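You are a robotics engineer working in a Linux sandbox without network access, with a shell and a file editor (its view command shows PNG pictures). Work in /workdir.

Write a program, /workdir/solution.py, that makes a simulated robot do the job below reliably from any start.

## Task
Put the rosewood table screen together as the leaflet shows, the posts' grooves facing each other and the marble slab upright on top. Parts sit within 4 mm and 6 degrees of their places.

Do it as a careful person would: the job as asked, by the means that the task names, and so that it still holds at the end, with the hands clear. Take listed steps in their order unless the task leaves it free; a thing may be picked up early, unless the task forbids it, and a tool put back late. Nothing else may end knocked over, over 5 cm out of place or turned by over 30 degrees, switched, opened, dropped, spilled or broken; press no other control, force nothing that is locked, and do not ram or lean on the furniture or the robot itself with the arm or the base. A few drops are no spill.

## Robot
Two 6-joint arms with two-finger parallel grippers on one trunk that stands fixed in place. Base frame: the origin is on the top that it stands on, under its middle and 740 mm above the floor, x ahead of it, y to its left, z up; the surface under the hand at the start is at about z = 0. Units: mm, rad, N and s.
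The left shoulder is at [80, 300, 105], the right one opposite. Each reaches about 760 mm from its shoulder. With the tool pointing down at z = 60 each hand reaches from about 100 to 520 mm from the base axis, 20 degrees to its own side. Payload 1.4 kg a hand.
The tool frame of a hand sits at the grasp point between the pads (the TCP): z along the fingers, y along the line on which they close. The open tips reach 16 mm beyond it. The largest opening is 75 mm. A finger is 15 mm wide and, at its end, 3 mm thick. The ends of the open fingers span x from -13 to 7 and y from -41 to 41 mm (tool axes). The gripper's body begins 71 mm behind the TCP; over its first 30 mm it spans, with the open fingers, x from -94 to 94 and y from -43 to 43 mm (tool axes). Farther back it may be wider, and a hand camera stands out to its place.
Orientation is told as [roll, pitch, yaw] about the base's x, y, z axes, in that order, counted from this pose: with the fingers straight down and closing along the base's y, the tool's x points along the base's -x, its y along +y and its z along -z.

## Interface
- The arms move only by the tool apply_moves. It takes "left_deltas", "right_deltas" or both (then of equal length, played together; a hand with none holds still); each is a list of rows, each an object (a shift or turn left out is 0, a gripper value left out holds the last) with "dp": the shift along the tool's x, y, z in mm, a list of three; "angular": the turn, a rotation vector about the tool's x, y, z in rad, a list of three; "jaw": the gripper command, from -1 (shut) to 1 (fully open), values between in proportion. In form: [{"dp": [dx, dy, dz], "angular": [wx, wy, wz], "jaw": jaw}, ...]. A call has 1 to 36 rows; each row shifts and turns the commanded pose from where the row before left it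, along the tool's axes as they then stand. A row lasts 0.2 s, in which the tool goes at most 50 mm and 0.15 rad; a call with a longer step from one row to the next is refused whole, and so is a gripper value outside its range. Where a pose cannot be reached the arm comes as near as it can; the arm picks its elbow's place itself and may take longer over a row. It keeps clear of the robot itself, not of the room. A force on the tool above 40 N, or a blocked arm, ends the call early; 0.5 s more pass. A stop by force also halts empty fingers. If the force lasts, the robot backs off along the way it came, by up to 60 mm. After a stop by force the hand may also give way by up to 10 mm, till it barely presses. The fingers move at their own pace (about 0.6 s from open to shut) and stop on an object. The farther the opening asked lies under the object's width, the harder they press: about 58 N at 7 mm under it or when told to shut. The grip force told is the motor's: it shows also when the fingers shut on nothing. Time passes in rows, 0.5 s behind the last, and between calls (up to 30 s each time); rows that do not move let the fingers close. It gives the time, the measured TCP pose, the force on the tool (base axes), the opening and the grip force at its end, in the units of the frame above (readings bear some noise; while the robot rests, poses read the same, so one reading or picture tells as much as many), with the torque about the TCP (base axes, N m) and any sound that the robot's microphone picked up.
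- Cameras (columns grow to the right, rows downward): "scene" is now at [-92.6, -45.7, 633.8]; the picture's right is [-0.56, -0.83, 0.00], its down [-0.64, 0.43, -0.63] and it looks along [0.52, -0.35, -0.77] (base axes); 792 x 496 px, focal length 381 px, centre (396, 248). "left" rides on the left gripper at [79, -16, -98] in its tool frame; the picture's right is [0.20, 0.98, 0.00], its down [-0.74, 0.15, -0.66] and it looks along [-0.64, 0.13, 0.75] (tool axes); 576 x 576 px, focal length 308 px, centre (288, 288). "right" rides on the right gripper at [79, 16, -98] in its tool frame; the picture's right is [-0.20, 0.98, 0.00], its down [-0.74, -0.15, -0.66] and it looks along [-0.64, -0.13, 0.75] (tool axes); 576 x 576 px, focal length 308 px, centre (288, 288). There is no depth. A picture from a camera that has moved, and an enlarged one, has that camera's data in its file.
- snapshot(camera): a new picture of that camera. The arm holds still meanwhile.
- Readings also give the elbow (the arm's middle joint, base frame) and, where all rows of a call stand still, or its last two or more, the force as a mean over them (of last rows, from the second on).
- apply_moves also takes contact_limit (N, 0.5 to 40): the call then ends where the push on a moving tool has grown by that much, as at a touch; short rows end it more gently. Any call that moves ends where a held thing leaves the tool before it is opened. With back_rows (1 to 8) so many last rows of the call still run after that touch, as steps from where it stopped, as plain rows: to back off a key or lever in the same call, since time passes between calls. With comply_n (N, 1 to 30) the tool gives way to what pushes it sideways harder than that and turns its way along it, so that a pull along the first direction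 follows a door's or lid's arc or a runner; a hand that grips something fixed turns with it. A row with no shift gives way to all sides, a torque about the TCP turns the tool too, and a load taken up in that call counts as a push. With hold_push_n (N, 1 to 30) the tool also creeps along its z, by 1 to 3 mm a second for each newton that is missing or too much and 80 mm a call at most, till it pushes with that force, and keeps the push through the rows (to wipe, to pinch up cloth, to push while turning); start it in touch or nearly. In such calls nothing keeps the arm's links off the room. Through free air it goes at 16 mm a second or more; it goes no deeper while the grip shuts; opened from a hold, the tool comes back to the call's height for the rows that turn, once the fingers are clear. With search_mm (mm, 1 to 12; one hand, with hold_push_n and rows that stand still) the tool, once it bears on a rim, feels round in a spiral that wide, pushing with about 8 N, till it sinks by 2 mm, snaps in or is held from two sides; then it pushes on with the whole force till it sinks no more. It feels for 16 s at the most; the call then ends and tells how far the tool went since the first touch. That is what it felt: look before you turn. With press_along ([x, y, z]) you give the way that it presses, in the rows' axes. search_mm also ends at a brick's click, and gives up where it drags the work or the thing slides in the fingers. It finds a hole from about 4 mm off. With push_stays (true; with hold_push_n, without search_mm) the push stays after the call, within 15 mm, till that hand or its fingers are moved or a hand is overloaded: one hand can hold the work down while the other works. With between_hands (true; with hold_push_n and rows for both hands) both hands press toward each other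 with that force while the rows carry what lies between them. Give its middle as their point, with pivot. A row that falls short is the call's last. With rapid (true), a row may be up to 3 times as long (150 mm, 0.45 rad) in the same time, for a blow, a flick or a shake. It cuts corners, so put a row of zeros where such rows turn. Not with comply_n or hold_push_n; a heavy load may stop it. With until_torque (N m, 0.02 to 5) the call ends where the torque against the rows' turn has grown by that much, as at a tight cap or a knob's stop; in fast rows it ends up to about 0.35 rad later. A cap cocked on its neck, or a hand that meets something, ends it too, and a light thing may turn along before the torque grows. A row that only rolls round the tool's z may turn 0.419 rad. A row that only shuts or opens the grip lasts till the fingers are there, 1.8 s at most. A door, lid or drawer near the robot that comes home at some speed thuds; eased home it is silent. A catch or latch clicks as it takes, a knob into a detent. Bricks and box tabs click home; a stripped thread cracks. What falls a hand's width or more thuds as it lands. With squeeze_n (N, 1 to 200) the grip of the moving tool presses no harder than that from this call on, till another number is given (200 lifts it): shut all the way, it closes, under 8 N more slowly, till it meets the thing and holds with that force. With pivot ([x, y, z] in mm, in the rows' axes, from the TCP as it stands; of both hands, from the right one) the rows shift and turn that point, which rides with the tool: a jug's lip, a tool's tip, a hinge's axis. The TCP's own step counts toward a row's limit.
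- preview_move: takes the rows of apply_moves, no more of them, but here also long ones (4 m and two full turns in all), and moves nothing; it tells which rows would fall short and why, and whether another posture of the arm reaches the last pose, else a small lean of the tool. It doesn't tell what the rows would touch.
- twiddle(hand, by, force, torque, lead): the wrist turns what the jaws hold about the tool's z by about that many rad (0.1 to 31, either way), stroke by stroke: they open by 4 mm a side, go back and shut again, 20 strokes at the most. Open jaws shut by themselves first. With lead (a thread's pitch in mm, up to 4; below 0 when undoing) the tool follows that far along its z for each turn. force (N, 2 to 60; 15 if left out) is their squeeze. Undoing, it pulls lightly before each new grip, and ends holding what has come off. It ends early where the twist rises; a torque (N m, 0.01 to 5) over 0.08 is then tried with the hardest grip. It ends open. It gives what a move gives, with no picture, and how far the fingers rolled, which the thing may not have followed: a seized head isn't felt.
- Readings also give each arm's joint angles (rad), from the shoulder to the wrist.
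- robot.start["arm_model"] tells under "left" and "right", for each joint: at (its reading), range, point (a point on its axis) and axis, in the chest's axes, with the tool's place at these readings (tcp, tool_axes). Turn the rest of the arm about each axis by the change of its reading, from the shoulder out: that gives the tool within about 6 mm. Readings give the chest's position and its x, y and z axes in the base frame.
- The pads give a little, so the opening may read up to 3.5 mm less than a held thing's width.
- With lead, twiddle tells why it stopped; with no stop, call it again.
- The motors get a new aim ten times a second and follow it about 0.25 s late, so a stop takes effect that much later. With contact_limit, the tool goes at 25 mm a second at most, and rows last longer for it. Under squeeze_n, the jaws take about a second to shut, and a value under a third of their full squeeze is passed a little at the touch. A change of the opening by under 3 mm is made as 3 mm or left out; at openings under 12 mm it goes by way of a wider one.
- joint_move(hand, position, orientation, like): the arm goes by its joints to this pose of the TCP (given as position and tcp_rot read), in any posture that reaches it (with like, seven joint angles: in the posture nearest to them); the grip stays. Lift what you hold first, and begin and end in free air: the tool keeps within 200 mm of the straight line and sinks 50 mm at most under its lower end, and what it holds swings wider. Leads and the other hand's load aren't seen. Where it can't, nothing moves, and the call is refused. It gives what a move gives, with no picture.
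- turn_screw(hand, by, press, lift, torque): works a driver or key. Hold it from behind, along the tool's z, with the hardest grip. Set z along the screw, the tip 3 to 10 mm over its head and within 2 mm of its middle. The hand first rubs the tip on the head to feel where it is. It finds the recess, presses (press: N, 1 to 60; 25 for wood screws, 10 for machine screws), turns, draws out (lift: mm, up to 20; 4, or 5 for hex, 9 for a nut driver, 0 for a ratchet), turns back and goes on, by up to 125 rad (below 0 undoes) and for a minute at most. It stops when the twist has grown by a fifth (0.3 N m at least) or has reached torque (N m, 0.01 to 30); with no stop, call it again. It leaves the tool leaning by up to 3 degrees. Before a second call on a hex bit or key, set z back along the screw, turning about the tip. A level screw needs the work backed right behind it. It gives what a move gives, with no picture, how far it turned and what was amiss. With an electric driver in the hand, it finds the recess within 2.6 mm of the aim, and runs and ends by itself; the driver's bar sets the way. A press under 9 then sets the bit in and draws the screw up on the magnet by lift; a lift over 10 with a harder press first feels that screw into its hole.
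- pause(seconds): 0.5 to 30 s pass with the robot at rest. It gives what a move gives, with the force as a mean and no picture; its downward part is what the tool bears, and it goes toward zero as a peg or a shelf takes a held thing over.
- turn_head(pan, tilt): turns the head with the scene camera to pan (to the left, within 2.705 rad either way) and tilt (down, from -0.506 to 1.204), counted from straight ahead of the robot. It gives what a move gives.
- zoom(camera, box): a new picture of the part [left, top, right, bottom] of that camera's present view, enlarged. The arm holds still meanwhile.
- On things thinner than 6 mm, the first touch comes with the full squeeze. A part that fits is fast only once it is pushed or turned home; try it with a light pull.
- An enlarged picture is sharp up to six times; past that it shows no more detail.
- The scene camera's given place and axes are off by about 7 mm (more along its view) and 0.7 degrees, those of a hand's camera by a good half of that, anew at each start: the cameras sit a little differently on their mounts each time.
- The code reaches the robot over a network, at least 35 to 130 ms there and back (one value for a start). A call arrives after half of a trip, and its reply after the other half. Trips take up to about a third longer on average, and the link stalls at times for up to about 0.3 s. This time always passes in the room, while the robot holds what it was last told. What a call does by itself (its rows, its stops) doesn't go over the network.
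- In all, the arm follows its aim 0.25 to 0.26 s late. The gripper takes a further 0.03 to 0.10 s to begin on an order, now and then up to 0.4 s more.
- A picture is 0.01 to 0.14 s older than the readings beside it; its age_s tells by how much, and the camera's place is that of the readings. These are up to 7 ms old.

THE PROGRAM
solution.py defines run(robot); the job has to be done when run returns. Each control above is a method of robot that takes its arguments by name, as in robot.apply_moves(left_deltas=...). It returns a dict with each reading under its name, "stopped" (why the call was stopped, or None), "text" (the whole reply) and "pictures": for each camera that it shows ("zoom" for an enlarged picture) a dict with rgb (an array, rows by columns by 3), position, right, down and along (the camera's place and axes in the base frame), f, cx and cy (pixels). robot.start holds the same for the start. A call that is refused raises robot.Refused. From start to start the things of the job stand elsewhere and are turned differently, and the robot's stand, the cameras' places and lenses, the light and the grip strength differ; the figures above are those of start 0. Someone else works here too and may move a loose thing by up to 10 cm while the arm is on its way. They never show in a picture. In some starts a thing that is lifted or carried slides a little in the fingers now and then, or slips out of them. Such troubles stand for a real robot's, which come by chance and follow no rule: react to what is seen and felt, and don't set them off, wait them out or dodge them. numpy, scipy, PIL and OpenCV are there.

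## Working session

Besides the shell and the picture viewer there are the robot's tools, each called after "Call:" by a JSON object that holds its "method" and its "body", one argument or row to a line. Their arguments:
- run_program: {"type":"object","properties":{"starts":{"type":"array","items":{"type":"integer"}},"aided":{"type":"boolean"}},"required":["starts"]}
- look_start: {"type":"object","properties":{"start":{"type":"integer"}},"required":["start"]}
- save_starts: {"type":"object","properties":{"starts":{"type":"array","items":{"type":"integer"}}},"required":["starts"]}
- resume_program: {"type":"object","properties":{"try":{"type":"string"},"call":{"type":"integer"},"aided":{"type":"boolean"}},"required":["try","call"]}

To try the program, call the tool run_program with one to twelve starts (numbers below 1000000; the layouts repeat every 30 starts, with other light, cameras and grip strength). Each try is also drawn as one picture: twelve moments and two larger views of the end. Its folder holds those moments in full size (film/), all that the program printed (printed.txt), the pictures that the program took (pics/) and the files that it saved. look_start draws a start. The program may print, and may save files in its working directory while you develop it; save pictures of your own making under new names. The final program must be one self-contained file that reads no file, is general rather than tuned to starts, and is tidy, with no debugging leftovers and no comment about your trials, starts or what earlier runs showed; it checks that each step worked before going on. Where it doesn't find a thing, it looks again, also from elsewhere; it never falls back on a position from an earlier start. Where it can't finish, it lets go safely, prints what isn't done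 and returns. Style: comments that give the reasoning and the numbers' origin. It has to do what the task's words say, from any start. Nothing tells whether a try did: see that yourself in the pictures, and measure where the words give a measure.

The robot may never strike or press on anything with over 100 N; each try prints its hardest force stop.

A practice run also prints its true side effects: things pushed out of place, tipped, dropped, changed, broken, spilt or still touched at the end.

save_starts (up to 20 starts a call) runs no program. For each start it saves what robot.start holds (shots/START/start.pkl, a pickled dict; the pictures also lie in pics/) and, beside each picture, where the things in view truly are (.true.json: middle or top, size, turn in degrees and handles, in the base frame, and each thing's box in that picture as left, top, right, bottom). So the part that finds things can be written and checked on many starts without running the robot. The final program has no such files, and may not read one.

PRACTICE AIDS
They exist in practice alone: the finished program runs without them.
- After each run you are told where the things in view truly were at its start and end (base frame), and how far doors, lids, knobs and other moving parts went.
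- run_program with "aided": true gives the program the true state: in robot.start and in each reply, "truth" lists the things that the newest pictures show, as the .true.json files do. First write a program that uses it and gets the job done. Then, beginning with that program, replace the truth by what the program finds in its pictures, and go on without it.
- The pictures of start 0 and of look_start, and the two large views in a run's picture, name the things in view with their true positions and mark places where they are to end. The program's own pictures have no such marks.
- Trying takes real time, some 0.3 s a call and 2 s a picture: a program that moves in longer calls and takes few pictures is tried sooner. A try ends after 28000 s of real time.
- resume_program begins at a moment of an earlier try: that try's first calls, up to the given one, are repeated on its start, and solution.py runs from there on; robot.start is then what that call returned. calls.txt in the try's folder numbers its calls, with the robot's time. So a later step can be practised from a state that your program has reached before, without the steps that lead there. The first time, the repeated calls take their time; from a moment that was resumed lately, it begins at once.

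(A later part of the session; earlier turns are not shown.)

```bash
cd /workdir/src; cat j_job.py
```

```text
# ---------------------------------------------------------------------------------------------
# The job
# ---------------------------------------------------------------------------------------------

PRACTICE_VIEWS = 6
PUSH = 2.5             # N; enough to overcome the joints' friction and slide down a chamfer
# Where a part that has landed on a rim is tried, and how widely it is rubbed there: (x, y, radius).
# A chamfer catches it from 1.5 mm off.  For a bar, x is the way that frees it from a post's top.
PEG_TRIES = ((0, 0, 1.6), (0, 0, 2.4), (0, 0, 3.2), (-3.5, 0, 2.4), (1.5, 3.5, 2.4), (1.5, -3.5, 2.4),
             (-2.5, 4.5, 2.4), (-2.5, -4.5, 2.4), (4.5, 0, 2.4), (-6.5, 0, 2.4))
BAR_TRIES = ((0, 0, 3), (1.5, 2.5, 3), (1.5, -2.5, 3), (4, 0, 4), (2, 5, 3), (2, -5, 3), (6.5, 0, 5), (9, 0, 5))
# A bar has under 1 mm of play lengthwise, so it goes in one end first: slanted, and moved aside
# so that the shoulder is clear of the post while the tenon is still over the groove.
SLANT, ASIDE = 3.5 * DEG, 2.2
LEAN = spread([0.15, 0.15, 0.05], np.array([0.7, 0.7, 1.2]))    # of a post in its mortise
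# Of the 4 mm and 6 degrees that the task allows, the rest is for the error of measuring.
SEATED, TRUE, SQUARE = 3.5, 2.5, 4.5 * DEG    # the slab is set true twice before less will do
MOST_STEPS, MOST_TROUBLES = 45, 12

# A place for a part: its pose in the parent's frame, how far above that it is let go, and the
# ways from there into free air for the laden hand and for the open one.
Spot = namedtuple('Spot', 'parent pose drop laden_way open_way')
# A stretch of the way down: poses of the hand, the leading point in the tool frame, how far that
# point may be left above its goal, and the (shift, sways) to be tried if it is left higher.
# A shift that has helped is kept, until a stage begins `afresh`.
Stage = namedtuple('Stage', 'way point allowed tries afresh', defaults=[False])


class Job:
    def __init__(self, robot):
        self.robot, self.belief = robot, Belief()
        self.arms = {side: Arm(robot, self.belief, side) for side in SIDES}
        self.eyes = Eyes(robot, self.belief, self.arms)
        self.room = self.working = None
        self.practised, self.failed = set(), []
        self.steps = self.stand_moves = self.truings = self.troubles = 0

    # ----- Getting about

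    def space(self, side):
        return self.room.space(side, bodies_of(self.belief.scene()))

    def skin(self, side):
        """The hand as it is now, with what it holds."""
        held = [apply(self.belief.local[name], shape_of(name).skin) for name in self.belief.family(side)[1:]]
        return np.vstack([hand_skin(side, round(self.arms[side].opening())), *held])

    def go(self, side, q):
        for _ in range(3):
            if self.arms[side].travel(self.space(side), q, self.skin(side), (ROOMY, 12.0, 6.0)):
                return
            self.arms[side].rear()
        raise Trouble(f'the {side} arm finds no free way')

    def use(self, side):
        """Only one arm is out at a time."""
        if self.working not in (None, side):
            self.go(self.working, self.room.parked[self.working])
        self.working = side

    def wake(self):
        """Draw both arms in, out of the head camera's way."""
        parked, reach = {}, []
        for side, arm in self.arms.items():
            start = arm.joints()
            parked[side] = np.r_[start[0], PARKED[1:]]
            reach += [apply(pose, body.corners) for q in (start, parked[side])
                      for body, pose in NOMINAL[side].bodies(q, WIDEST)]
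            # Up first: the hand may start right behind the slab.
            arm.swing([start - [0, 0.3, 0, 0, 0, 0], parked[side]])
            self.eyes.mount(side)
        self.room = Room(self.belief, parked, np.vstack(reach))

    def withdraw(self):
        """From wherever the working arm is: set down what it holds, back out and draw it in."""
        if self.working is None:
            return
        side, belief = self.working, self.belief
        arm = self.arms[side]
        for name in belief.family(side)[1:]:
            if arm.opening() > 3.0:
                self.set_down(arm)
            self.eyes.forget(name)
        belief.load[side] = NO_LOAD
        if arm.squeezing:
            arm.set_opening(min(arm.opening() + 12, WIDEST))
        self.back_out(arm)
        self.use(None)

    def set_down(self, arm):
        """Lower the hand until it or its load meets something: straight down, or else by the shoulder."""
        space, skin, drops = self.space(arm.side), self.skin(arm.side), np.arange(0, 400, 2.0)
        plumb = space.arm.joints(shift(z=-drops) @ arm.pose())
        for way in (plumb, arm.joints() + np.outer(drops / 400, [0, 1, 0, 0, 0, 0])):
            way = way[:(slack(way) > 0).argmin() or None]
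            free = space.clear(apply(space.arm.tool(way), skin), 0.5)
            if not free.all():
                return arm.follow(way[:free.argmin() + 1:2])

    def back_out(self, arm):
        space, skin = self.space(arm.side), self.skin(arm.side)
        for _ in range(4):
            if space.clear(apply(arm.pose(), skin), ROOMY):
                return
            way = space.way_out(arm.pose(), skin)
            if way is not None:
                return arm.line(along(way, arm.pose()), 5.0)
            arm.rear()

    # ----- Finding things

    def take_stock(self):
        """Check what is known and find what is missing: with the head's camera, then with a hand's."""
        if self.belief.parent.get('slab') == 'stand':
            self.belief.loosen('slab', self.eyes.freedoms('slab')[0])
            self.measure_posts('slab')
        self.eyes.review()
        self.eyes.survey()
        if 'stand' in self.belief.parent or 'holder' in self.belief.parent:
            self.room.widen(self.belief.scene())
            self.look_round()
        if self.eyes.lacking():
            raise Trouble(f"not found: {', '.join(self.eyes.lacking())}")
        self.room.widen(self.belief.scene())

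    def look_round(self):
        """Look into the head camera's blind spots, beginning where a thing was last, or near the others."""
        table = np.mgrid[0:600:30, -630:631:30, 5:6].reshape(3, -1).T.astype(float)
        table = table[inside(self.room.limits, table)]
        known = self.belief.pose('stand' if 'stand' in self.belief.parent else 'holder')[:3, 3]
        worth = 0.1 + self.eyes.hidden(table)
        for _ in range(6):
            if not self.eyes.lacking():
                return
            last = self.eyes.last_seen.get(kind_of(self.eyes.lacking()[0]))
            middle, reach = (known, 200) if last is None else (last, 70)
            near, options = np.exp(-np.linalg.norm(table - middle, axis=1) / reach), []
            for side in SIDES:
                q = self.free_postures(side)
                merit = self.eyes.in_sight(side, q, table) @ (near * worth)
                options.append((merit.max(), side, q[np.argsort(-merit)]))
            _, side, q = max(options, key=lambda option: option[0])
            self.peek(side, q)
            worth[self.eyes.in_sight(side, self.arms[side].joints()[None], table)[0]] *= 0.25

    def free_postures(self, side):
        """Random postures with the hand pointing down and so clear that the arm's errors do not matter."""
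        random, space, found = np.random.default_rng(self.troubles), self.space(side), []
        for _ in range(15):
            q = random.uniform(JOINT_LOW + 0.2, JOINT_HIGH - 0.2, (10000, 6))
            tools = NOMINAL[side].tool(q)
            q = q[(tools[:, 2, 2] < -0.4) & (np.abs(tools[:, 2, 3] - 180) < 80)
                  & (np.abs(NOMINAL[side].joints(tools) - q).max(1) < 1e-6)]
            found.append(q[space.fits(q, hand_skin(side, WIDEST)[::9], 45.0)])
        return np.vstack(found)

    def peek(self, side, postures):
        """Look from the first of the postures that the arm can get to."""
        self.use(side)
        space = self.space(side)
        if any(self.arms[side].travel(space, q, hand_skin(side, WIDEST), (35.0, ROOMY)) for q in postures[:20]):
            self.eyes.glance(side)

    def practise(self, side):
        """Look at the stand or the holder from very different postures, to learn the arm's errors."""
        q = self.free_postures(side)
        marks = np.array([self.belief.pose(name)[:3, 3] + 20 * UP for name in ('stand', 'holder')])
        q = q[self.eyes.in_sight(side, q, marks).any(1)]
        chosen = [WORKING_POSTURE]
        for _ in range(min(PRACTICE_VIEWS, len(q))):
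            chosen.append(q[np.min([np.linalg.norm(q - other, axis=1) for other in chosen], 0).argmax()])
        del chosen[0]
        while chosen:
            here = self.arms[side].joints()
            nearest = chosen.pop(np.argmin([np.linalg.norm(here - other) for other in chosen]))
            self.peek(side, q[np.argsort(np.linalg.norm(q - nearest, axis=1))])
        self.practised.add(side)

    def must_see(self, side, names, extras=()):
        """Look with the hand's camera; what is not there, nor for the head's camera, is lost."""
        seen = self.eyes.look(side, [*extras, *names])
        for name in names:
            if seen[name] is False or seen[name] is None and self.belief.parent[name] is None:
                if not self.eyes.look('scene', [name])[name] and seen[name] is False:
                    if self.belief.parent[name] != side:
                        self.eyes.forget(name)
                    raise Trouble(f'the {name} is not where it was')

    # ----- Handling

    def grip(self, move, spot):
        name, side, grasp = move[:3]
        arm, belief = self.arms[side], self.belief
        names = [spot.parent, name] if spot.parent else [name]
        on_part, way = inverse(belief.pose(name)) @ move.hand, spot.open_way

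        def hand(back=0.0):
            return shift(*back * unit(way[0])) @ belief.pose(name) @ on_part

        arm.set_opening(grasp.opening)
        self.go(side, arm.joints_for(along(way, hand())[-1]))
        self.must_see(side, names)
        arm.line([*along(way, hand())[-2::-1], hand(22.0)], 10.0)
        self.must_see(side, names)
        arm.settle(hand(RUN_UP), way[0], 1.2)
        arm.line(hand())
        if np.linalg.norm(arm.miss(hand())) > 2.0:
            arm.learn(hand())
            arm.line(hand())
            if np.linalg.norm(arm.miss(hand())) > 6.0:
                raise Trouble(f'the hand does not get to the {name}')
        arm.set_opening(0.0)
        if not holds(arm, grasp):
            raise Trouble(f'the grip on the {name} is {arm.opening():.0f} mm wide')
        belief.hand_over(name, side, grasp.pose)

    def lift(self, move, spot):
        """Take the held part straight up out of the spot, and on into free air."""
        name, side = move[:2]
        arm, belief = self.arms[side], self.belief
        belief.load[side] = WEIGHTS[kind_of(name)], belief.local[name][:3] @ [*shape_of(name).centre, 1]
        entry = entry_of(name, belief.pose(spot.parent) @ spot.pose, spot.parent == 'stand')
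        start, way = arm.pose(), belief.pose(name)[:3, Z] if spot.parent == 'holder' else UP    # it may lean there
        lifted = shift(*way * (max(entry[2, 3] - belief.pose(name)[2, 3], 0) + 3)) @ start
        arm.line([start, lifted])
        if spot.parent == 'stand' and any(self.eyes.has_risen(camera, 'stand') for camera in (side, 'scene')):
            arm.line(start)
            self.let_go(move, spot)
            raise Trouble(f'the {name} sticks in the stand')
        arm.line(along(spot.laden_way, lifted), 8.0)
        self.must_see(side, [name])

    def rub(self, arm, hand, point, hop, sways):
        """Rub a part that has stopped short, with a light push straight down.

        The `sways` are three twists about the point, in the base's axes; the first two go round
        in an ellipse.  Friction would hold the part back, so it gets to a new place by a `hop`.
        """
        here = shift(z=-arm.miss(hand, point)[2]) @ hand
        if hop:
            arm.line([shift(z=6) @ arm.pose(), shift(z=6) @ here, here])
        angles, middle = np.linspace(0, 3 * np.pi, 16), shift(*here[:3] @ [*point, 1])
        ease = np.minimum(1, np.minimum(angles, angles[::-1]) / 1.5)
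        motions = (ease * [np.cos(angles), np.sin(angles), np.sin(angles * 5 / 3)]).T @ sways
        arm.line([middle @ twist(motion) @ inverse(middle) @ here for motion in motions], CREEP, PUSH, point)

    def lower(self, arm, stages):
        """Creep down through the stages, until the part stops short and no try helps."""
        aside = np.eye(4)
        for way, point, allowed, tries, afresh in stages:
            first = aside = np.eye(4) if afresh else aside
            arm.line(aside @ way)
            tries, least = list(tries), -arm.miss(aside @ way[-1], point)[2]
            while (short := -arm.miss(aside @ way[-1], point)[2]) > allowed:
                if short < least - 2:    # it has begun to sink
                    least = short
                    arm.line(aside @ way[-1])
                elif tries:
                    step, sways = tries.pop(0)
                    aside = shift(*step) @ first
                    self.rub(arm, aside @ way[-1], point, step.any(), sways)
                else:
                    return

    def way_down(self, name, spot):
        """The hand's pose over a spot and the stages from there, as things are now believed to be."""
        belief, depth = self.belief, depth_of(name, spot)
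        goal, held = belief.pose(spot.parent) @ spot.pose, belief.local[name]
        hand, (lengthwise, across, _) = goal @ inverse(held), goal[:3, :3].T
        foot = apply(inverse(hand), np.r_[goal[:2, 3], apply(goal, shape_of(name).corners)[:, 2].min()][None])[0]
        over, none = shift(z=depth + HOVER) @ hand, np.zeros(3)
        if spot.parent is None:
            if kind_of(name) == 'bracket':
                # Its weight is near the straight edge.  Let go with a lean of 6 degrees that way it
                # falls, but so it does on the rebound from a lean of 1 degree the other way.
                hand = goal @ turn(Y, 2 * DEG) @ inverse(held)
            return shift(z=HOVER) @ hand, descent(hand, foot, 0.0)
        if spot.parent == 'holder' or name not in BARS:
            tries = [(x * lengthwise + y * across, radius * np.diag([1, 1, 0, 0, 0, 1.3 * DEG])[[0, 1, 5]])
                     for x, y, radius in PEG_TRIES]
            mouth = Stage([shift(z=depth - 5.5) @ hand], foot, 3.0, tries)
            return over, [mouth, *descent(hand, foot, depth - 5.5, tries[:3])]
        # The posts may lean a little, so the bar is lined up with the mouths of their grooves.
        ends = np.array([(inverse(goal) @ belief.pose(post) @ [POST_X - GROOVE_X, 0, POST_LENGTH, 1])[:2]
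                         for post in self.posts()])
        span = ends[0] - ends[1]
        mouths = goal @ shift(*ends.mean(0), depth) @ turn(Z, np.arctan(span[1] / span[0]))
        near = np.sign(inverse(held)[0, 0])    # the end on the camera's side goes first
        aside, rise = near * (ASIDE + max(GROOVE_X - abs(span[0]) / 2, 0)), TENON_X * SLANT
        over, first, home, second = (mouths @ shift(x, 0, z) @ turn(Y, near * SLANT) @ inverse(held) for x, z in (
            (-aside, rise + HOVER), (-aside, rise - 5), (aside, rise - 5), (aside, -rise - 5)))
        stages = [Stage(way, held[:3] @ [end * TENON_X, 0, 0, 1], 2.8,
                        [(y * across - x * end * lengthwise, np.outer([0, radius, 0], [*across, *none]))
                         for x, y, radius in BAR_TRIES]) for way, end in (([first], near), ([home, second], -near))]
        # In the grooves it can only bind, like a drawer; then it is rocked.
        rocks = [(none, size * np.array([[*across, *none], [*none, *across * DEG], [*none, *lengthwise * DEG / 2]]))
                 for size in (2.0, 3.0, 4.0)]
        stages.append(Stage([mouths @ shift(z=-18) @ inverse(held)], foot, 5.0, rocks))
        # The posts give way so easily that a shifted end can get down beside its groove.  So the
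        # bar comes back to the true line, and if it wedges near the seat it is tried to either side.
        # The slab would only be left askew by that.
        asides = [(y * across, rocks[0][1] / 2) for y in (2.5, -2.5, 5, -5) if name != 'slab']
        down = descent(shift(z=spot.drop) @ hand, foot, depth - 18 - spot.drop, rocks)
        down[0] = down[0]._replace(afresh=True)
        return over, [*stages, *down[:-2], *(stage._replace(tries=asides) for stage in down[-2:])]

    def posts(self):
        return [name for name in self.belief.family('stand') if kind_of(name) == 'post']

    def measure_posts(self, *names):
        """Whatever has touched the posts may have tipped or righted them."""
        for seat, post in self.progress()[0].items():
            if post in self.posts():
                self.belief.put(post, 'stand', SEATS[seat], LEAN)
        self.eyes.look('scene', [*names, *self.posts(), 'stand'])

    def put(self, move, spot):
        """Carry the held part to a spot and let it down; tells whether it went home."""
        name, side = move[:2]
        arm, belief = self.arms[side], self.belief
        names = [name, spot.parent] if spot.parent else [name]
        posts = self.posts() if spot.parent == 'stand' and kind_of(name) in BARS else []
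        if posts:
            self.measure_posts()

        def entry():
            pose = entry_of(name, belief.pose(spot.parent) @ spot.pose, spot.parent == 'stand')
            return pose @ inverse(belief.local[name])

        def line_up():
            over, stages = self.way_down(name, spot)
            arm.settle(over, UP, 1.0 if spot.parent else 2.0, stages[0].point)

        self.go(side, arm.joints_for(along(spot.laden_way, entry())[-1]))
        self.must_see(side, names, posts)
        arm.line([*along(spot.laden_way, entry())[-2::-1], shift(z=6) @ entry()], 8.0)
        if spot.parent or kind_of(name) == 'bracket':
            self.must_see(side, names, posts)
            line_up()
            # The hand's camera judges distance along its view poorly; the head's looks across it.
            self.eyes.look('scene', names)
        self.must_see(side, names, posts)
        line_up()
        self.lower(arm, self.way_down(name, spot)[1])
        # Once it is well in, it is let go even if it binds: it sinks by itself, or can be pressed later.
        height = (belief.pose(name) - belief.pose(spot.parent) @ spot.pose)[2, 3]
        return height < max(depth_of(name, spot) - (14.0 if posts else 7.5), 4.0)

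    def let_go(self, move, spot):
        name, side, grasp = move[:3]
        arm, belief = self.arms[side], self.belief
        belief.load[side], end = NO_LOAD, arm.pose()
        arm.line(end)    # takes the push off
        belief.put(name, spot.parent, spot.pose, spread(0.2, 0.2))
        belief.loosen(name, 0.1 * self.eyes.freedoms(name)[0])
        arm.set_opening(grasp.opening)
        arm.line(shift(*20 * unit(spot.open_way[0])) @ end)
        arm.line(along(spot.open_way, end), 8.0)
        self.must_see(side, [spot.parent, name] if spot.parent else [name])

    def carry(self, move, source, target):
        """Take the held part to the target; if it will not go in, back to where it came from."""
        arm, at = self.arms[move.side], source
        for spot in (target, target, source):
            try:
                if at:
                    self.lift(move, at)
                else:
                    self.back_out(arm)
                at = None
                if spot.parent in (None, *self.belief.parent):
                    at = spot
                    if self.put(move, spot):
                        break
                    print(f'The {move.name} does not go home.')
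            except Trouble as trouble:
                if not holds(arm, move.grasp):
                    raise
                print(f'Trouble: {trouble}.')
                at = None
        else:
            raise Trouble(f'the {move.name} can be put nowhere')
        self.let_go(move, spot)
        if spot is source:
            raise Trouble(f'the {move.name} had to be put back')

    def true_up(self, move, target):
        """Slide the slab over its seat, which takes rail and posts along, and press it down."""
        self.truings += 1
        stages = self.way_down('slab', target)[1]
        self.arms[move.side].line(stages[-1].way)
        self.lower(self.arms[move.side], [stages[-1]._replace(tries=stages[2].tries)])
        self.let_go(move, target)

    def drag(self, move, target):
        """Slide the stand with its parts to the target."""
        arm, belief = self.arms[move.side], self.belief
        start = belief.pose('stand')
        way = np.concatenate([start[None], straight(start, target.pose, 20, 0.1)]) @ inverse(belief.local['stand'])
        try:
            arm.line(np.concatenate([shift(z=1) @ way, way[-1:]]), 6.0)
        finally:
            pose = belief.pose('stand')
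            pose = shift(*pose[:2, 3]) @ turn(Z, np.arctan2(pose[1, 0], pose[0, 0]))
            belief.put('stand', None, pose, on_table('stand', pose, 4, 3))
        self.let_go(move, target._replace(pose=pose))

    # ----- The whole

    def progress(self):
        """Which part stands in which seat, and which of these seats are done."""
        standing, filled, parts = {}, set(), self.belief.family('stand')[1:]
        for name in parts:
            pose, kind = self.belief.local[name], kind_of(name)
            seat = min((seat for seat in SEATS if kind_of(seat) == kind), key=lambda seat: gap(SEATS[seat], pose)[0])
            standing[seat] = name
            middle, near = shift(*shape_of(name).centre), TRUE if kind == 'slab' and self.truings < 2 else SEATED
            home = any(np.less(gap(SEATS[seat] @ symmetry @ middle, pose @ middle), (near, SQUARE)).all()
                       for symmetry in SYMMETRIES[kind])
            # The slab cannot be home without the panel, the rail and the posts being so.
            if home or kind in ('post', 'panel', 'rail') and 'panel' in parts:
                filled.add(seat)
        return standing, filled

    def undone(self):
        return [seat for seat in SEATS if seat not in self.progress()[1]]

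    def step(self):
        """Plan the next move from what is believed now, and make it."""
        belief, (standing, filled) = self.belief, self.progress()
        self.steps += 1
        move = Planner(self.room, belief.scene(), standing, filled, self.failed).next_move(self.stand_moves < 4)
        if move is None:
            for name in self.eyes.on_table():    # one of them may have been taken for another
                if kind_of(name) in ORDER:
                    self.eyes.forget(name)
            raise Trouble('no way is found to go on')
        self.use(move.side)
        if move.side not in self.practised:
            return self.practise(move.side)
        origin, parent = belief.parent[move.name], 'stand' if move.seat else None
        source = Spot(origin, inverse(belief.pose(origin)) @ move.hand @ inverse(move.grasp.pose), 0, *move.ways[1::-1])
        target = Spot(parent, inverse(belief.pose(parent)) @ move.goal, move.drop, *move.ways[2:])
        self.stand_moves += move.name == 'stand'
        # A grasp that has led to trouble costs more the next time, and so do those like it.
        self.failed.append((move.name, move.side, move.grasp))
        self.grip(move, source)
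        if move.name == 'stand' and standing:
            self.drag(move, target)
        elif move.name == 'slab' and origin == 'stand':
            self.true_up(move, target)
        else:
            self.carry(move, source, target)
        self.failed.pop()
        # The groove of a fallen post may have been out of sight; now it shows at the top.
        if move.seat and kind_of(move.name) == 'post' and 'post' in self.eyes.fallen:
            self.eyes.forget(move.name)

    def work(self):
        """Step by step; after any trouble, and at the end, draw back and see how things stand."""
        while self.troubles < MOST_TROUBLES:
            try:
                self.withdraw()
                self.take_stock()
                if not self.undone() or self.steps >= MOST_STEPS:
                    return
                while self.undone() and not self.eyes.lacking() and self.steps < MOST_STEPS:
                    self.step()
            except (Trouble, self.robot.Refused) as trouble:
                self.troubles += 1
                print(f'Trouble: {trouble}.')


def along(way, pose):
    """The pose moved to each corner of a way."""
    return shift(*way.T) @ pose


def depth_of(name, spot):
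    """How far a part goes into a spot."""
    return {None: 0.0, 'holder': SLOT_DEPTH, 'stand': TRAVEL.get(kind_of(name))}[spot.parent]


def descent(hand, point, height, tries=()):
    """Stages from this height down to a pose of the hand, and a little beyond.

    The arm is so soft that an aim even a whole stage below a touch presses with under 10 N.
    """
    heights = np.linspace(height, -2.5, int(max(height + 2.5, 0) / 15) + 2)[1:]
    return [Stage([shift(z=z) @ hand], point, 5.0, tries) for z in heights]


def holds(arm, grasp):
    """The pads give by up to 3.5 mm."""
    return -3.5 < arm.opening() - grasp.width < 2.0


def run(robot):
    job = Job(robot)
    try:
        job.wake()
        job.work()
        job.withdraw()
    except Trouble as trouble:
        print(f'Trouble: {trouble}.')
    print(f"Not done: {', '.join(job.undone())}." if job.undone() else 'The screen is put together.')
```

```bash
cd /workdir/src; cat i_eyes.py h_arm.py; tail -1 /tmp/t5.txt; cat /tmp/bash_jobs.1000/b176c7f1450b/stdout | cut -c1-200 | head
```

```text
# ---------------------------------------------------------------------------------------------
# Looking
# ---------------------------------------------------------------------------------------------

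# Share of a model's edges that a fit finds: 0.4 to 0.85 if it is true, by the light; at most 0.33
# after a wide search in a wrong place, and under 0.2 on the bare table.
FOUND, STILL_THERE = 0.45, 0.27
LIKELY = {'leaflet': 0.15, 'post': 0.62, 'rail': 0.62}    # colour scores worth a closer look; else 0.5
HEAD_TILT = 0.887      # shows the table from the robot's foot to the leaflet
THINGS = ('holder', 'leaflet1', 'leaflet2', 'stand', 'post1', 'post2', 'rail', *SLOTS)


def node_of(camera):
    return f'{camera} camera'


def verdict(fit):
    """Whether a thing is there by this fit: True, False, or None if too little of it shows."""
    if fit is None or fit.shown < 0.12 and fit.support < 0.6:
        return None
    return True if fit.support > STILL_THERE else False if fit.shown > 0.3 else None


class Eyes:
    def __init__(self, robot, belief, arms):
        self.robot, self.belief, self.arms = robot, belief, arms
        self.lenses = {camera: View(node_of(camera), picture) for camera, picture in robot.start['pictures'].items()}
        self.mounts = {}
        self.contents = {'holder': SLOTS}    # what stands in the things that are yet to be found
        self.fallen = set()                  # kinds of which a part may lie any way up
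        self.last_seen = {}                  # where the thing of each kind was that has gone last
        # The mounts are off by some 7 mm and 0.7 degrees, the hands' by half of that; most along the view.
        belief.put('head', None, camera_pose(robot.start['pictures']['scene']), spread(0.3, 0.03))
        belief.put(node_of('scene'), 'head', np.eye(4), spread([4, 4, 8], 0.5))

    def mount(self, side):
        """Learn where a resting hand's camera is said to sit."""
        picture = self.robot.snapshot(camera=side)['pictures'][side]
        self.mounts[side] = inverse(NOMINAL[side].tool(self.belief.joints[side])) @ camera_pose(picture)
        self.belief.put(node_of(side), side, self.mounts[side], spread([2.5, 2.5, 5], 0.3))

    def view(self, camera, window=None):
        if window is None:
            picture = self.robot.snapshot(camera=camera)['pictures'][camera]
        else:
            picture = self.robot.zoom(camera=camera, box=window)['pictures']['zoom']
        if camera in SIDES:
            joints = NOMINAL[camera].joints(camera_pose(picture) @ inverse(self.mounts[camera]))
            if np.isfinite(joints).all():
                self.arms[camera].note_joints(joints, self.belief.opening[camera])
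        return View(node_of(camera), picture, window and self.lenses[camera].grey)

    def turn_head(self, pan, tilt=HEAD_TILT):
        self.robot.turn_head(pan=float(pan), tilt=float(tilt))
        picture = self.robot.snapshot(camera='scene')['pictures']['scene']
        self.belief.put('head', None, camera_pose(picture), spread(0.3, 0.03))
        return View(node_of('scene'), picture)

    def close_up(self, camera, points, margin):
        """An enlarged view of these points of the base frame, with some mm round them."""
        lens = self.lenses[camera]
        seen = apply(inverse(self.belief.pose(lens.camera)), points)
        if camera == 'scene' and not lens.covers(seen, 25).all():
            x, y, z = points.mean(0) - self.belief.pose('head')[:3, 3]
            self.turn_head(np.arctan2(y, x), min(np.arctan2(-z, np.hypot(x, y)), 1.2))
            seen = apply(inverse(self.belief.pose(lens.camera)), points)
        pixels, border = lens.project(seen), margin * lens.focal / np.maximum(seen[:, 2:], 50)
        low, high = np.clip([(pixels - border).min(0), (pixels + border).max(0)], 0, lens.size)
        share = max(((high - low) / lens.size).max(), 1 / 5)
        if share > 0.9:
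            return self.view(camera)
        low = np.clip((low + high - share * lens.size) / 2, 0, (1 - share) * lens.size)
        return self.view(camera, np.r_[low, low + share * lens.size].round().tolist())

    def corners(self, names):
        return np.vstack([apply(self.belief.pose(name), shape_of(name).corners) for name in names])

    def freedoms(self, name):
        """Covariances of how a thing may have moved, when it has: the likely way first."""
        parent, pose = self.belief.parent[name], self.belief.local[name]
        if parent is None:
            return [on_table(name, pose, 10, 6)]
        if parent in SIDES:
            # Between the pads it slides downward, and hardly turns.  Seen edge on, it would fit
            # many a wrong pose if it were given more freedom.
            down = np.r_[unit(self.belief.pose(parent)[2, :3] * [1, 0, 1]), 0, 0, 0]
            slides = spread([0.8, 0.3, 0.8], np.array([0.5, 1.5, 0.5])) + 7 ** 2 * np.outer(down, down)
            return [adjoint(inverse(pose)) @ cov @ adjoint(inverse(pose)).T
                    for cov in (slides, spread([5, 0.3, 5], np.array([0.5, 4, 0.5])))]
        if parent == 'holder':    # its slots are wide enough to lean in
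            return [spread([0.7, 0.8, 0.4], np.array([6, 1.5, 1.5])), spread([2, 2, 5], np.array([10, 4, 3]))]
        if name in BARS:    # they can push the posts aside, or bind
            return [spread([2.5, 1.2, height], np.array([1.2, 0.7, 0.7])) for height in (0.7, 15)]
        return [spread([0.6, 0.8, height], 1.5) for height in (3, 6)]

    def around(self, eye):
        """The bodies other than the camera's own housing."""
        return [(owner, body, pose) for owner, body, pose in self.belief.bodies()
                if not body.holds(apply(inverse(pose), eye[None, :3, 3]), 3.0)[0]]

    def model(self, view, name):
        """The thing with all that stands in it, and whatever may hide them in this view."""
        belief, family = self.belief, self.belief.family(name)
        members = [(shape_of(member), np.eye(4) if member == name else belief.local[member]) for member in family]
        eye = belief.pose(view.camera)
        others = [(body, inverse(eye) @ pose, 8.0 if owner in SIDES and node_of(owner) != view.camera else 1.0)
                  for owner, body, pose in self.around(eye) if owner not in family]
        return members, others

    def fit(self, view, name, slack_cov=0.0):
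        members, others = self.model(view, name)
        expected = self.belief.relative(view.camera, name)[0]
        return fit_model(view, members, expected, self.belief.doubt(view.camera, name) + slack_cov, others)

    def recognise(self, view, name):
        """Correct the belief by this view of a thing.  True, False, or None if too little shows."""
        if name == 'slab' and node_of(self.belief.parent[name]) == view.camera:
            if slide := slide_of(view, SHAPES[name], self.belief.relative(view.camera, name)[0]):
                self.belief.local[name] = self.belief.local[name] @ shift(z=-slide)
                self.belief.loosen(name, spread([1, 0.2, 1.5], 0.3))
        freedoms = self.freedoms(name)
        self.belief.loosen(name, 0.04 ** 2 * freedoms[0])
        fit, taken = self.fit(view, name), 0.0
        least = STILL_THERE if self.belief.parent[name] in SIDES else FOUND    # the grip tells that it is there
        for freedom in freedoms:
            moved = fit and self.fit(view, name, freedom)
            if moved and moved.shown > 0.12 and moved.support > least and outdoes(view, moved, fit):
                fit, taken = moved, freedom
        self.belief.loosen(name, taken)
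        if verdict(fit):
            self.belief.observe(view.camera, name, fit.pose, fit.information)
        return verdict(fit)

    def view_of(self, camera, names):
        doubt = max(np.sqrt(self.belief.doubt(node_of(camera), name).diagonal()[:3].max()) for name in names)
        points = self.corners([member for name in names for member in self.belief.family(name)])
        return self.close_up(camera, points, 14 + 2.5 * doubt)

    def look(self, camera, names):
        """Look at the things in one picture; tells for each whether it was there."""
        view = self.view_of(camera, names)
        return {name: self.recognise(view, name) for name in names}

    def has_risen(self, camera, name):
        """Whether a thing that should lie on the table is seen to have been pulled up."""
        view = self.close_up(camera, self.corners([name]), 40)
        down, up = self.fit(view, name), self.fit(view, name, spread([1.5, 1.5, 15], np.array([3, 3, 1])))
        return bool(down and up and outdoes(view, up, down) and (self.belief.pose(view.camera) @ up.pose)[2, 3] > 7)

    def forget(self, name):
        if self.belief.parent[name] is not None or kind_of(name) == 'bracket':
            self.fallen.add(kind_of(name))
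        self.last_seen[kind_of(name)] = self.corners([name]).mean(0) * [1, 1, 0]
        self.contents[name] = {member: self.belief.local[member] for member in self.belief.family(name)[1:]}
        self.belief.drop(name)

    def on_table(self):
        return [name for name in self.belief.things() if self.belief.parent[name] is None and kind_of(name) != 'leaflet']

    def review(self):
        """Look again at all that is known, and forget what has gone."""
        for name in self.on_table():
            view = self.view_of('scene', [name])
            if self.recognise(view, name) is False:
                self.forget(name)
                continue
            # Parts that stand in it are partly hidden: good enough to count them, not to measure them.
            for member in self.belief.family(name)[1:]:
                if verdict(self.fit(view, member)) is False and self.recognise(view, member) is False:
                    self.forget(member)

    def missing(self, kind=None):
        """The things to be looked for; what stands in a missing thing will be found with it."""
        elsewhere = [member for name, members in self.contents.items() if name not in self.belief.parent
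                     for member in members]
        return [name for name in THINGS if kind in (None, kind_of(name))
                and name not in self.belief.parent and name not in elsewhere]

    def lacking(self):
        """A leaflet is only an obstacle, and one that the head cannot see is out of the way."""
        return [name for name in self.missing() if kind_of(name) != 'leaflet']

    def suppose(self, name, parent, pose):
        self.belief.put(name, parent, pose, spread(0.1, 0.1))
        self.belief.loosen(name, self.freedoms(name)[-1])
        for member, place in self.contents.get(name, {}).items():
            self.belief.put(member, name, place, spread([0.7, 0.7, 0.3], 0.8))

    def credit(self, view, name, fit):
        """How strongly edges and colours speak for a fit; 0 if they leave doubt."""
        members, others = self.model(view, name)
        others = [(shape, fit.pose @ place) for shape, place in members[1:]] + [other[:2] for other in others]
        # A true fit matches by 0.7 or more.  A leaflet is printed all over, so there only the edges tell.
        match = 0.85 if kind_of(name) == 'leaflet' else colour_match(view, shape_of(name), fit.pose, others)
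        if fit.support + 0.4 * (match - 0.7) < FOUND or match < 0.6:
            return 0.0
        # Each edge that is found speaks for a model, and each that is missing against it.
        # A post that is taken end for end has nearly as many, but its match is 0.1 lower.
        return (fit.support - STILL_THERE) * fit.edges.weights.sum() + 200 * match

    def identify(self, camera, guesses):
        """Enlarge the place of these guesses (kind, parent, pose) and take the one that fits best.

        Returns the thing's name and its distance from the guess, or None.
        """
        belief = self.belief
        points = [apply(belief.pose(parent) @ pose, SHAPES[kind].corners) for kind, parent, pose in guesses]
        view, trials = self.close_up(camera, np.vstack(points), 30), []
        for kind, parent, pose in guesses:
            for name in self.missing(kind)[:1]:
                self.suppose(name, parent, pose)
                fit = self.fit(view, name)
                if fit and fit.shown > 0.35 and (credit := self.credit(view, name, fit)):
                    off = (belief.pose(view.camera) @ fit.pose - belief.pose(name))[:3] @ [*SHAPES[kind].centre, 1]
                    if parent is None or off[2] > -6:    # it cannot be lower than its seat
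                        trials.append((credit, fit, np.linalg.norm(off), name, parent, pose))
                belief.drop(name)
        if not trials:
            return None
        _, fit, distance, name, *place = max(trials, key=lambda trial: trial[0])
        self.suppose(name, *place)
        belief.observe(view.camera, name, fit.pose, fit.information)
        return name, distance

    def try_usual_places(self, camera):
        """A part that has slipped away may well be in its slot or in its seat."""
        for parent, places in (('holder', SLOTS), ('stand', SEATS)):
            for seat, pose in places.items():
                kind = kind_of(seat)
                taken = any(gap(pose, self.belief.local[name])[0] < 10 for name in self.belief.family(parent)[1:])
                if parent in self.belief.parent and kind in self.fallen and self.missing(kind) and not taken:
                    poses = pose @ turn(Z, np.arange(4 if kind == 'post' else 1) * 90 * DEG)
                    self.identify(camera, [(kind, parent, turned) for turned in poses])

    def survey(self):
        """Search the whole table with the head's camera."""
        if not self.lacking():
            return
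        shots = [(self.turn_head(pan), self.belief.pose('head')) for pan in (0.35, -0.7)]
        for kind in dict.fromkeys(map(kind_of, THINGS)):
            for view, head in shots:
                self.comb('scene', view, head @ self.belief.local[view.camera], kind)
        self.try_usual_places('scene')

    def glance(self, side):
        """Take in all that a hand's camera sees."""
        view = self.view(side)
        for name in self.on_table():
            self.recognise(view, name)
        for kind in dict.fromkeys(map(kind_of, self.lacking())):
            self.comb(side, view, self.belief.pose(view.camera), kind)

    def in_sight(self, side, q, points):
        """For each posture, which points the hand's camera would see well."""
        cameras = self.belief.linkage(side).tool(q) @ self.mounts[side]
        rays = points - cameras[:, None, :3, 3]
        seen, distance = rays @ cameras[:, :3, :3], np.linalg.norm(rays, axis=2)
        # The fingers cover the lower half of the picture.
        return (self.lenses[side].covers(seen, 110) & (seen[..., 1] < 0)
                & (distance < 420) & (rays[..., 2] < -0.55 * distance))

    def hidden(self, points):
        """Which of the points the head's camera cannot see."""
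        eye = self.belief.pose(node_of('scene'))[:3, 3]
        hidden = np.zeros(len(points), bool)
        for _, body, pose in self.belief.bodies():
            hidden |= body.hides(apply(inverse(pose), eye[None])[0], apply(inverse(pose), points), 5.0)
            hidden &= ~body.holds(apply(inverse(pose), points), 5.0)
        return hidden

    def comb(self, camera, view, eye, kind):
        """Try the likeliest places for a missing kind of thing in one view."""
        if not self.missing(kind):
            return
        covered = silhouettes(view, eye, [piece[1:] for piece in self.around(eye)], 1)
        found = [place for rest in self.rests(kind) for place in search(view, eye, covered, kind, rest)]
        found = [(score, pose, apply(pose, SHAPES[kind].centre[None])) for score, pose in found
                 if score > LIKELY.get(kind, 0.5)]
        tried = []
        # A thing that has fallen or been moved is seldom over 100 mm from where it was.
        for _, pose, centre in sorted(found, key=lambda place: max(
                np.linalg.norm(place[2] - self.last_seen.get(kind, place[2])) - 100, 0) / 300 - place[0]):
            if not self.missing(kind) or len(tried) > 2:
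                break
            taken = any(shape_of(name).holds(apply(inverse(at), centre), 12.0)[0]
                        for name, at in self.belief.scene().items())
            if not taken and all(np.linalg.norm(centre - other) > 15 for other in tried):
                tried.append(centre)
                name, distance = self.identify(camera, self.look_alikes(kind, pose)) or (None, 0.0)
                # A fit that has come a long way may have stopped short of the truth, or seen only one end.
                if distance > 18 and kind != 'leaflet':
                    guesses = self.look_alikes(kind_of(name), self.belief.pose(name))
                    self.belief.drop(name)
                    self.identify(camera, guesses)

    def rests(self, kind):
        return RESTS.get(kind, [])[:None if kind in self.fallen else 1]

    def look_alikes(self, kind, pose):
        """Guesses that show much the same patch of colour."""
        centre = shift(*(pose @ [*SHAPES[kind].centre, 1])[:2])
        if kind in ('holder', 'stand'):
            return [(kind, None, centre @ end @ inverse(centre) @ pose) for end in BOTH_WAYS]
        if kind not in ('post', 'rail'):
            return [(kind, None, pose)]
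        length = pose[:3, Z if kind == 'post' else X]
        lying = centre @ turn(Z, np.arctan2(length[1], length[0]))
        return [('rail', None, lying)] + [('post', None, lying @ end @ rest)
                                          for rest in self.rests('post') for end in BOTH_WAYS]


# ---------------------------------------------------------------------------------------------
# Moving an arm
# ---------------------------------------------------------------------------------------------

MOST_ROWS = 36
CREEP = 3.0            # mm a row; at this even pace the joints' friction stays the same
RUN_UP = 12.0          # mm of such motion after which the friction has settled
# N mm per rad, from pressing on the table.  The wrist is little more than a hinge.
STIFFNESS = np.array([80e3, 80e3, 80e3, 8e3, 8e3, 8e3])
# rad by which friction holds each joint short of its aim, and more for each N m that it bears;
# from moving the joints to and fro.
FRICTION = np.array([4, 3, 4, 5, 5, 5]) / 1000
FRICTION_PER_TORQUE = np.array([0, 1.2, 0.3, 0, 0, 0]) / 1000


class Arm:
    """Goals are true poses of the tool.  The aim sent to the motors differs from the goal by the
    believed error of the readings, and by a lead that makes up for friction and sag."""

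    def __init__(self, robot, belief, side):
        self.robot, self.belief, self.side, self.nominal = robot, belief, side, NOMINAL[side]
        self.mirror = np.array([-1, 1, 1, 1, -1, -1]) if side == 'left' else np.ones(6)
        self.squeezing = False
        self.restart(robot.start)
        # At the start the fingertips are within some millimetres of where they are read.
        belief.observe(None, side, self.aim, np.diag([1, 1, 1, 0, 0, 0]) / 4.0 ** 2)

    def reading(self, reply):
        rotation = Rotation.from_euler('xyz', reply[f'{self.side}_tcp_rot']).as_matrix()
        return make_pose(rotation, reply[f'{self.side}_position']) @ FINGERS_DOWN

    def restart(self, reply):
        """At the start, after a stop and after falling short, the robot aims at where the arm is."""
        self.aim = self.reading(reply)
        self.note(reply)
        self.goal, self.heading, self.lead = self.joints(), np.zeros(6), np.zeros(6)

    def note(self, reply):
        """Take in a reply.  Joint and tool readings bear separate noise, so both are used."""
        told = np.array(reply[f'{self.side}_joint angles'])
        told = self.mirror * np.r_[told[[0, 1, 3, 4]], np.pi / 2 - told[5], -told[6]]
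        solved = self.nominal.joints(self.reading(reply))
        self.note_joints(told if np.isnan(solved).any() else (told + solved) / 2,
                         reply[f'{self.side}_gripper_width'])

    def note_joints(self, joints, opening):
        self.belief.read_arm(self.side, joints, self.nominal.joints(self.aim), opening)

    def pose(self):
        return self.belief.pose(self.side)

    def joints(self):
        return self.belief.joints[self.side]

    def opening(self):
        return self.belief.opening[self.side]

    def check(self, reply):
        if reply['stopped']:
            self.restart(reply)
            raise Trouble(f"the {self.side} arm was {reply['stopped']}")
        if 'short by' in reply['text']:
            self.restart(reply)
        self.note(reply)

    def play(self, rows):
        self.check(self.robot.apply_moves(**{f'{self.side}_deltas': rows}))

    def anchor(self):
        """Rows only add to the robot's own aim, which is not told; a joint move sets it outright."""
        q = self.goal * self.mirror
        with contextlib.suppress(self.robot.Refused):
            self.check(self.robot.joint_move(
                hand=self.side, position=self.aim[:3, 3].tolist(),
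                orientation=Rotation.from_matrix((self.aim @ FINGERS_DOWN)[:3, :3]).as_euler('xyz').tolist(),
                like=[q[0], q[1], 0.0, q[2], q[3], np.pi / 2 - q[4], -q[5]]))

    def set_opening(self, opening):
        self.squeezing = opening == 0
        self.play([{'jaw': 2 * opening / WIDEST - 1}])

    def bracing(self, q, newtons, point):
        """The lead with which this point of the tool pushes straight up, without moving."""
        links = self.nominal.links(q)
        point = links[-1][:3] @ [*point, 1]
        return newtons / STIFFNESS * [np.cross(link[:3, axis], point - link[:3, 3])[2]
                                      for link, axis in zip(links, JOINT_AXES)]

    def follow(self, way, push=0.0, point=(0, 0, 0)):
        """Lead the joints through these readings, one to a row, and push a point of the tool down."""
        aims = [self.aim]
        for q in way:
            # Friction changes sides as soon as a joint turns back.
            self.heading, self.goal = np.clip(self.heading + (q - self.goal) / 0.002, -1, 1), q
            friction = FRICTION + FRICTION_PER_TORQUE * np.abs(self.belief.torques(self.side, q))
            q = (q + self.lead + friction * self.heading
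                 + self.bracing(q, *self.belief.load[self.side]) - self.bracing(q, push, point))
            aim = self.nominal.tool(np.clip(q, JOINT_LOW + 0.005, JOINT_HIGH - 0.005))
            aims.extend(straight(aims[-1], aim, 45.0, 0.145))
        motions = [untwist(inverse(a) @ b).tolist() for a, b in zip(aims, aims[1:])]
        for first in range(0, len(motions), MOST_ROWS):
            self.aim = aims[:first + MOST_ROWS + 1][-1]
            self.play([{'dp': motion[:3], 'angular': motion[3:]} for motion in motions[first:first + MOST_ROWS]])

    def joints_for(self, goal):
        """What the joints will read when the tool is truly at the goal."""
        q = self.joints()
        for _ in range(2):
            q = self.belief.linkage(self.side, q).joints(goal)
            if slack(q) < -0.02:
                raise Trouble(f'a pose is out of reach of the {self.side} arm')
        return q

    def line(self, goals, step=CREEP, push=0.0, point=(0, 0, 0)):
        """Go straight to one goal or through several, at this many mm a row, pushing a point down."""
        corners = [self.goal, *map(self.joints_for, np.reshape(goals, (-1, 4, 4)))]
        way = []
        for a, b in zip(corners, corners[1:]):
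            poses = straight(self.nominal.tool(a), self.nominal.tool(b), step, step / 100)
            way += [*self.nominal.joints(poses[:-1]), b]
        self.follow([q for q in way if np.isfinite(q).all()], push, point)

    def swing(self, corners):
        """Go through these joint readings, all joints evenly; only for free air."""
        self.lead = np.zeros(6)
        for corner in corners:
            self.follow(self.nominal.between(self.goal, corner, 30))
        self.anchor()

    def rear(self):
        """Raise the hand by some 40 mm with the shoulder alone, which is always within reach."""
        self.follow(self.nominal.between(self.goal, self.goal - [0, 0.12, 0, 0, 0, 0], 8))

    def travel(self, space, q, skin, margins):
        """Go round the obstacles to these joint angles, keeping the widest margin that allows it."""
        for margin in margins:
            corners = space.route(self.joints(), q, skin, margin)
            if corners:
                self.swing(corners)
                return True
        return False

    def miss(self, goal, point=(0, 0, 0)):
        """From where this point of the tool is, to where it should be."""
        return (goal - self.pose())[:3] @ [*point, 1]

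    def learn(self, goal, share=1.0):
        """Add a share of what the joints fall short of the goal to the lead."""
        self.lead = np.clip(self.lead + share * (self.joints_for(goal) - self.joints()), -0.06, 0.06)

    def settle(self, goal, back, tolerance, point=(0, 0, 0)):
        """Come to the goal from the direction `back`, until the point is true across that direction.

        Friction is known only roughly.  Arriving just as the arm will go on makes what is left of
        it repeat, so that the lead can take it out.  Every move also scatters by up to 1 mm, so
        later rounds count for less.
        """
        far = np.inf
        for share in (1.0, 0.7, 0.5, 0.5):
            self.line([shift(*RUN_UP * unit(back)) @ goal, goal])
            miss = self.miss(goal, point)
            before, far = far, np.linalg.norm(miss)
            if far > max(6.0, 0.7 * before):
                self.lead = np.zeros(6)
                raise Trouble(f'the {self.side} arm is held back')
            close = np.linalg.norm(np.cross(miss, unit(back))) < tolerance and far < 2 * tolerance
            self.learn(goal, 0.5 if close else share)
            if close:
                return


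29 34s 516MB 12 p1:r>(160,-346,90)t18 p1:rt55 p2:r>(266,-463,30)t0 p2:rt55 p2:rt48 b1:rt55 b2:rt20 b4:rt10 b3:rt10 panel:rt22d8 rail:rt30 slab:rt58
0:33s/14 1:36s/13 2:31s/14 3:51s/13 STUCK12 4:53s/14 5:28s/12 6:40s/16 7:41s/14 8:37s/13 9:34s/13 10:51s/17 STUCK16 11:43s/13 12:65s/15 13:46s/12 14:55s/15 15:48s/17 16:45s/12 17:35s/16 18:30s/15 19:3
```

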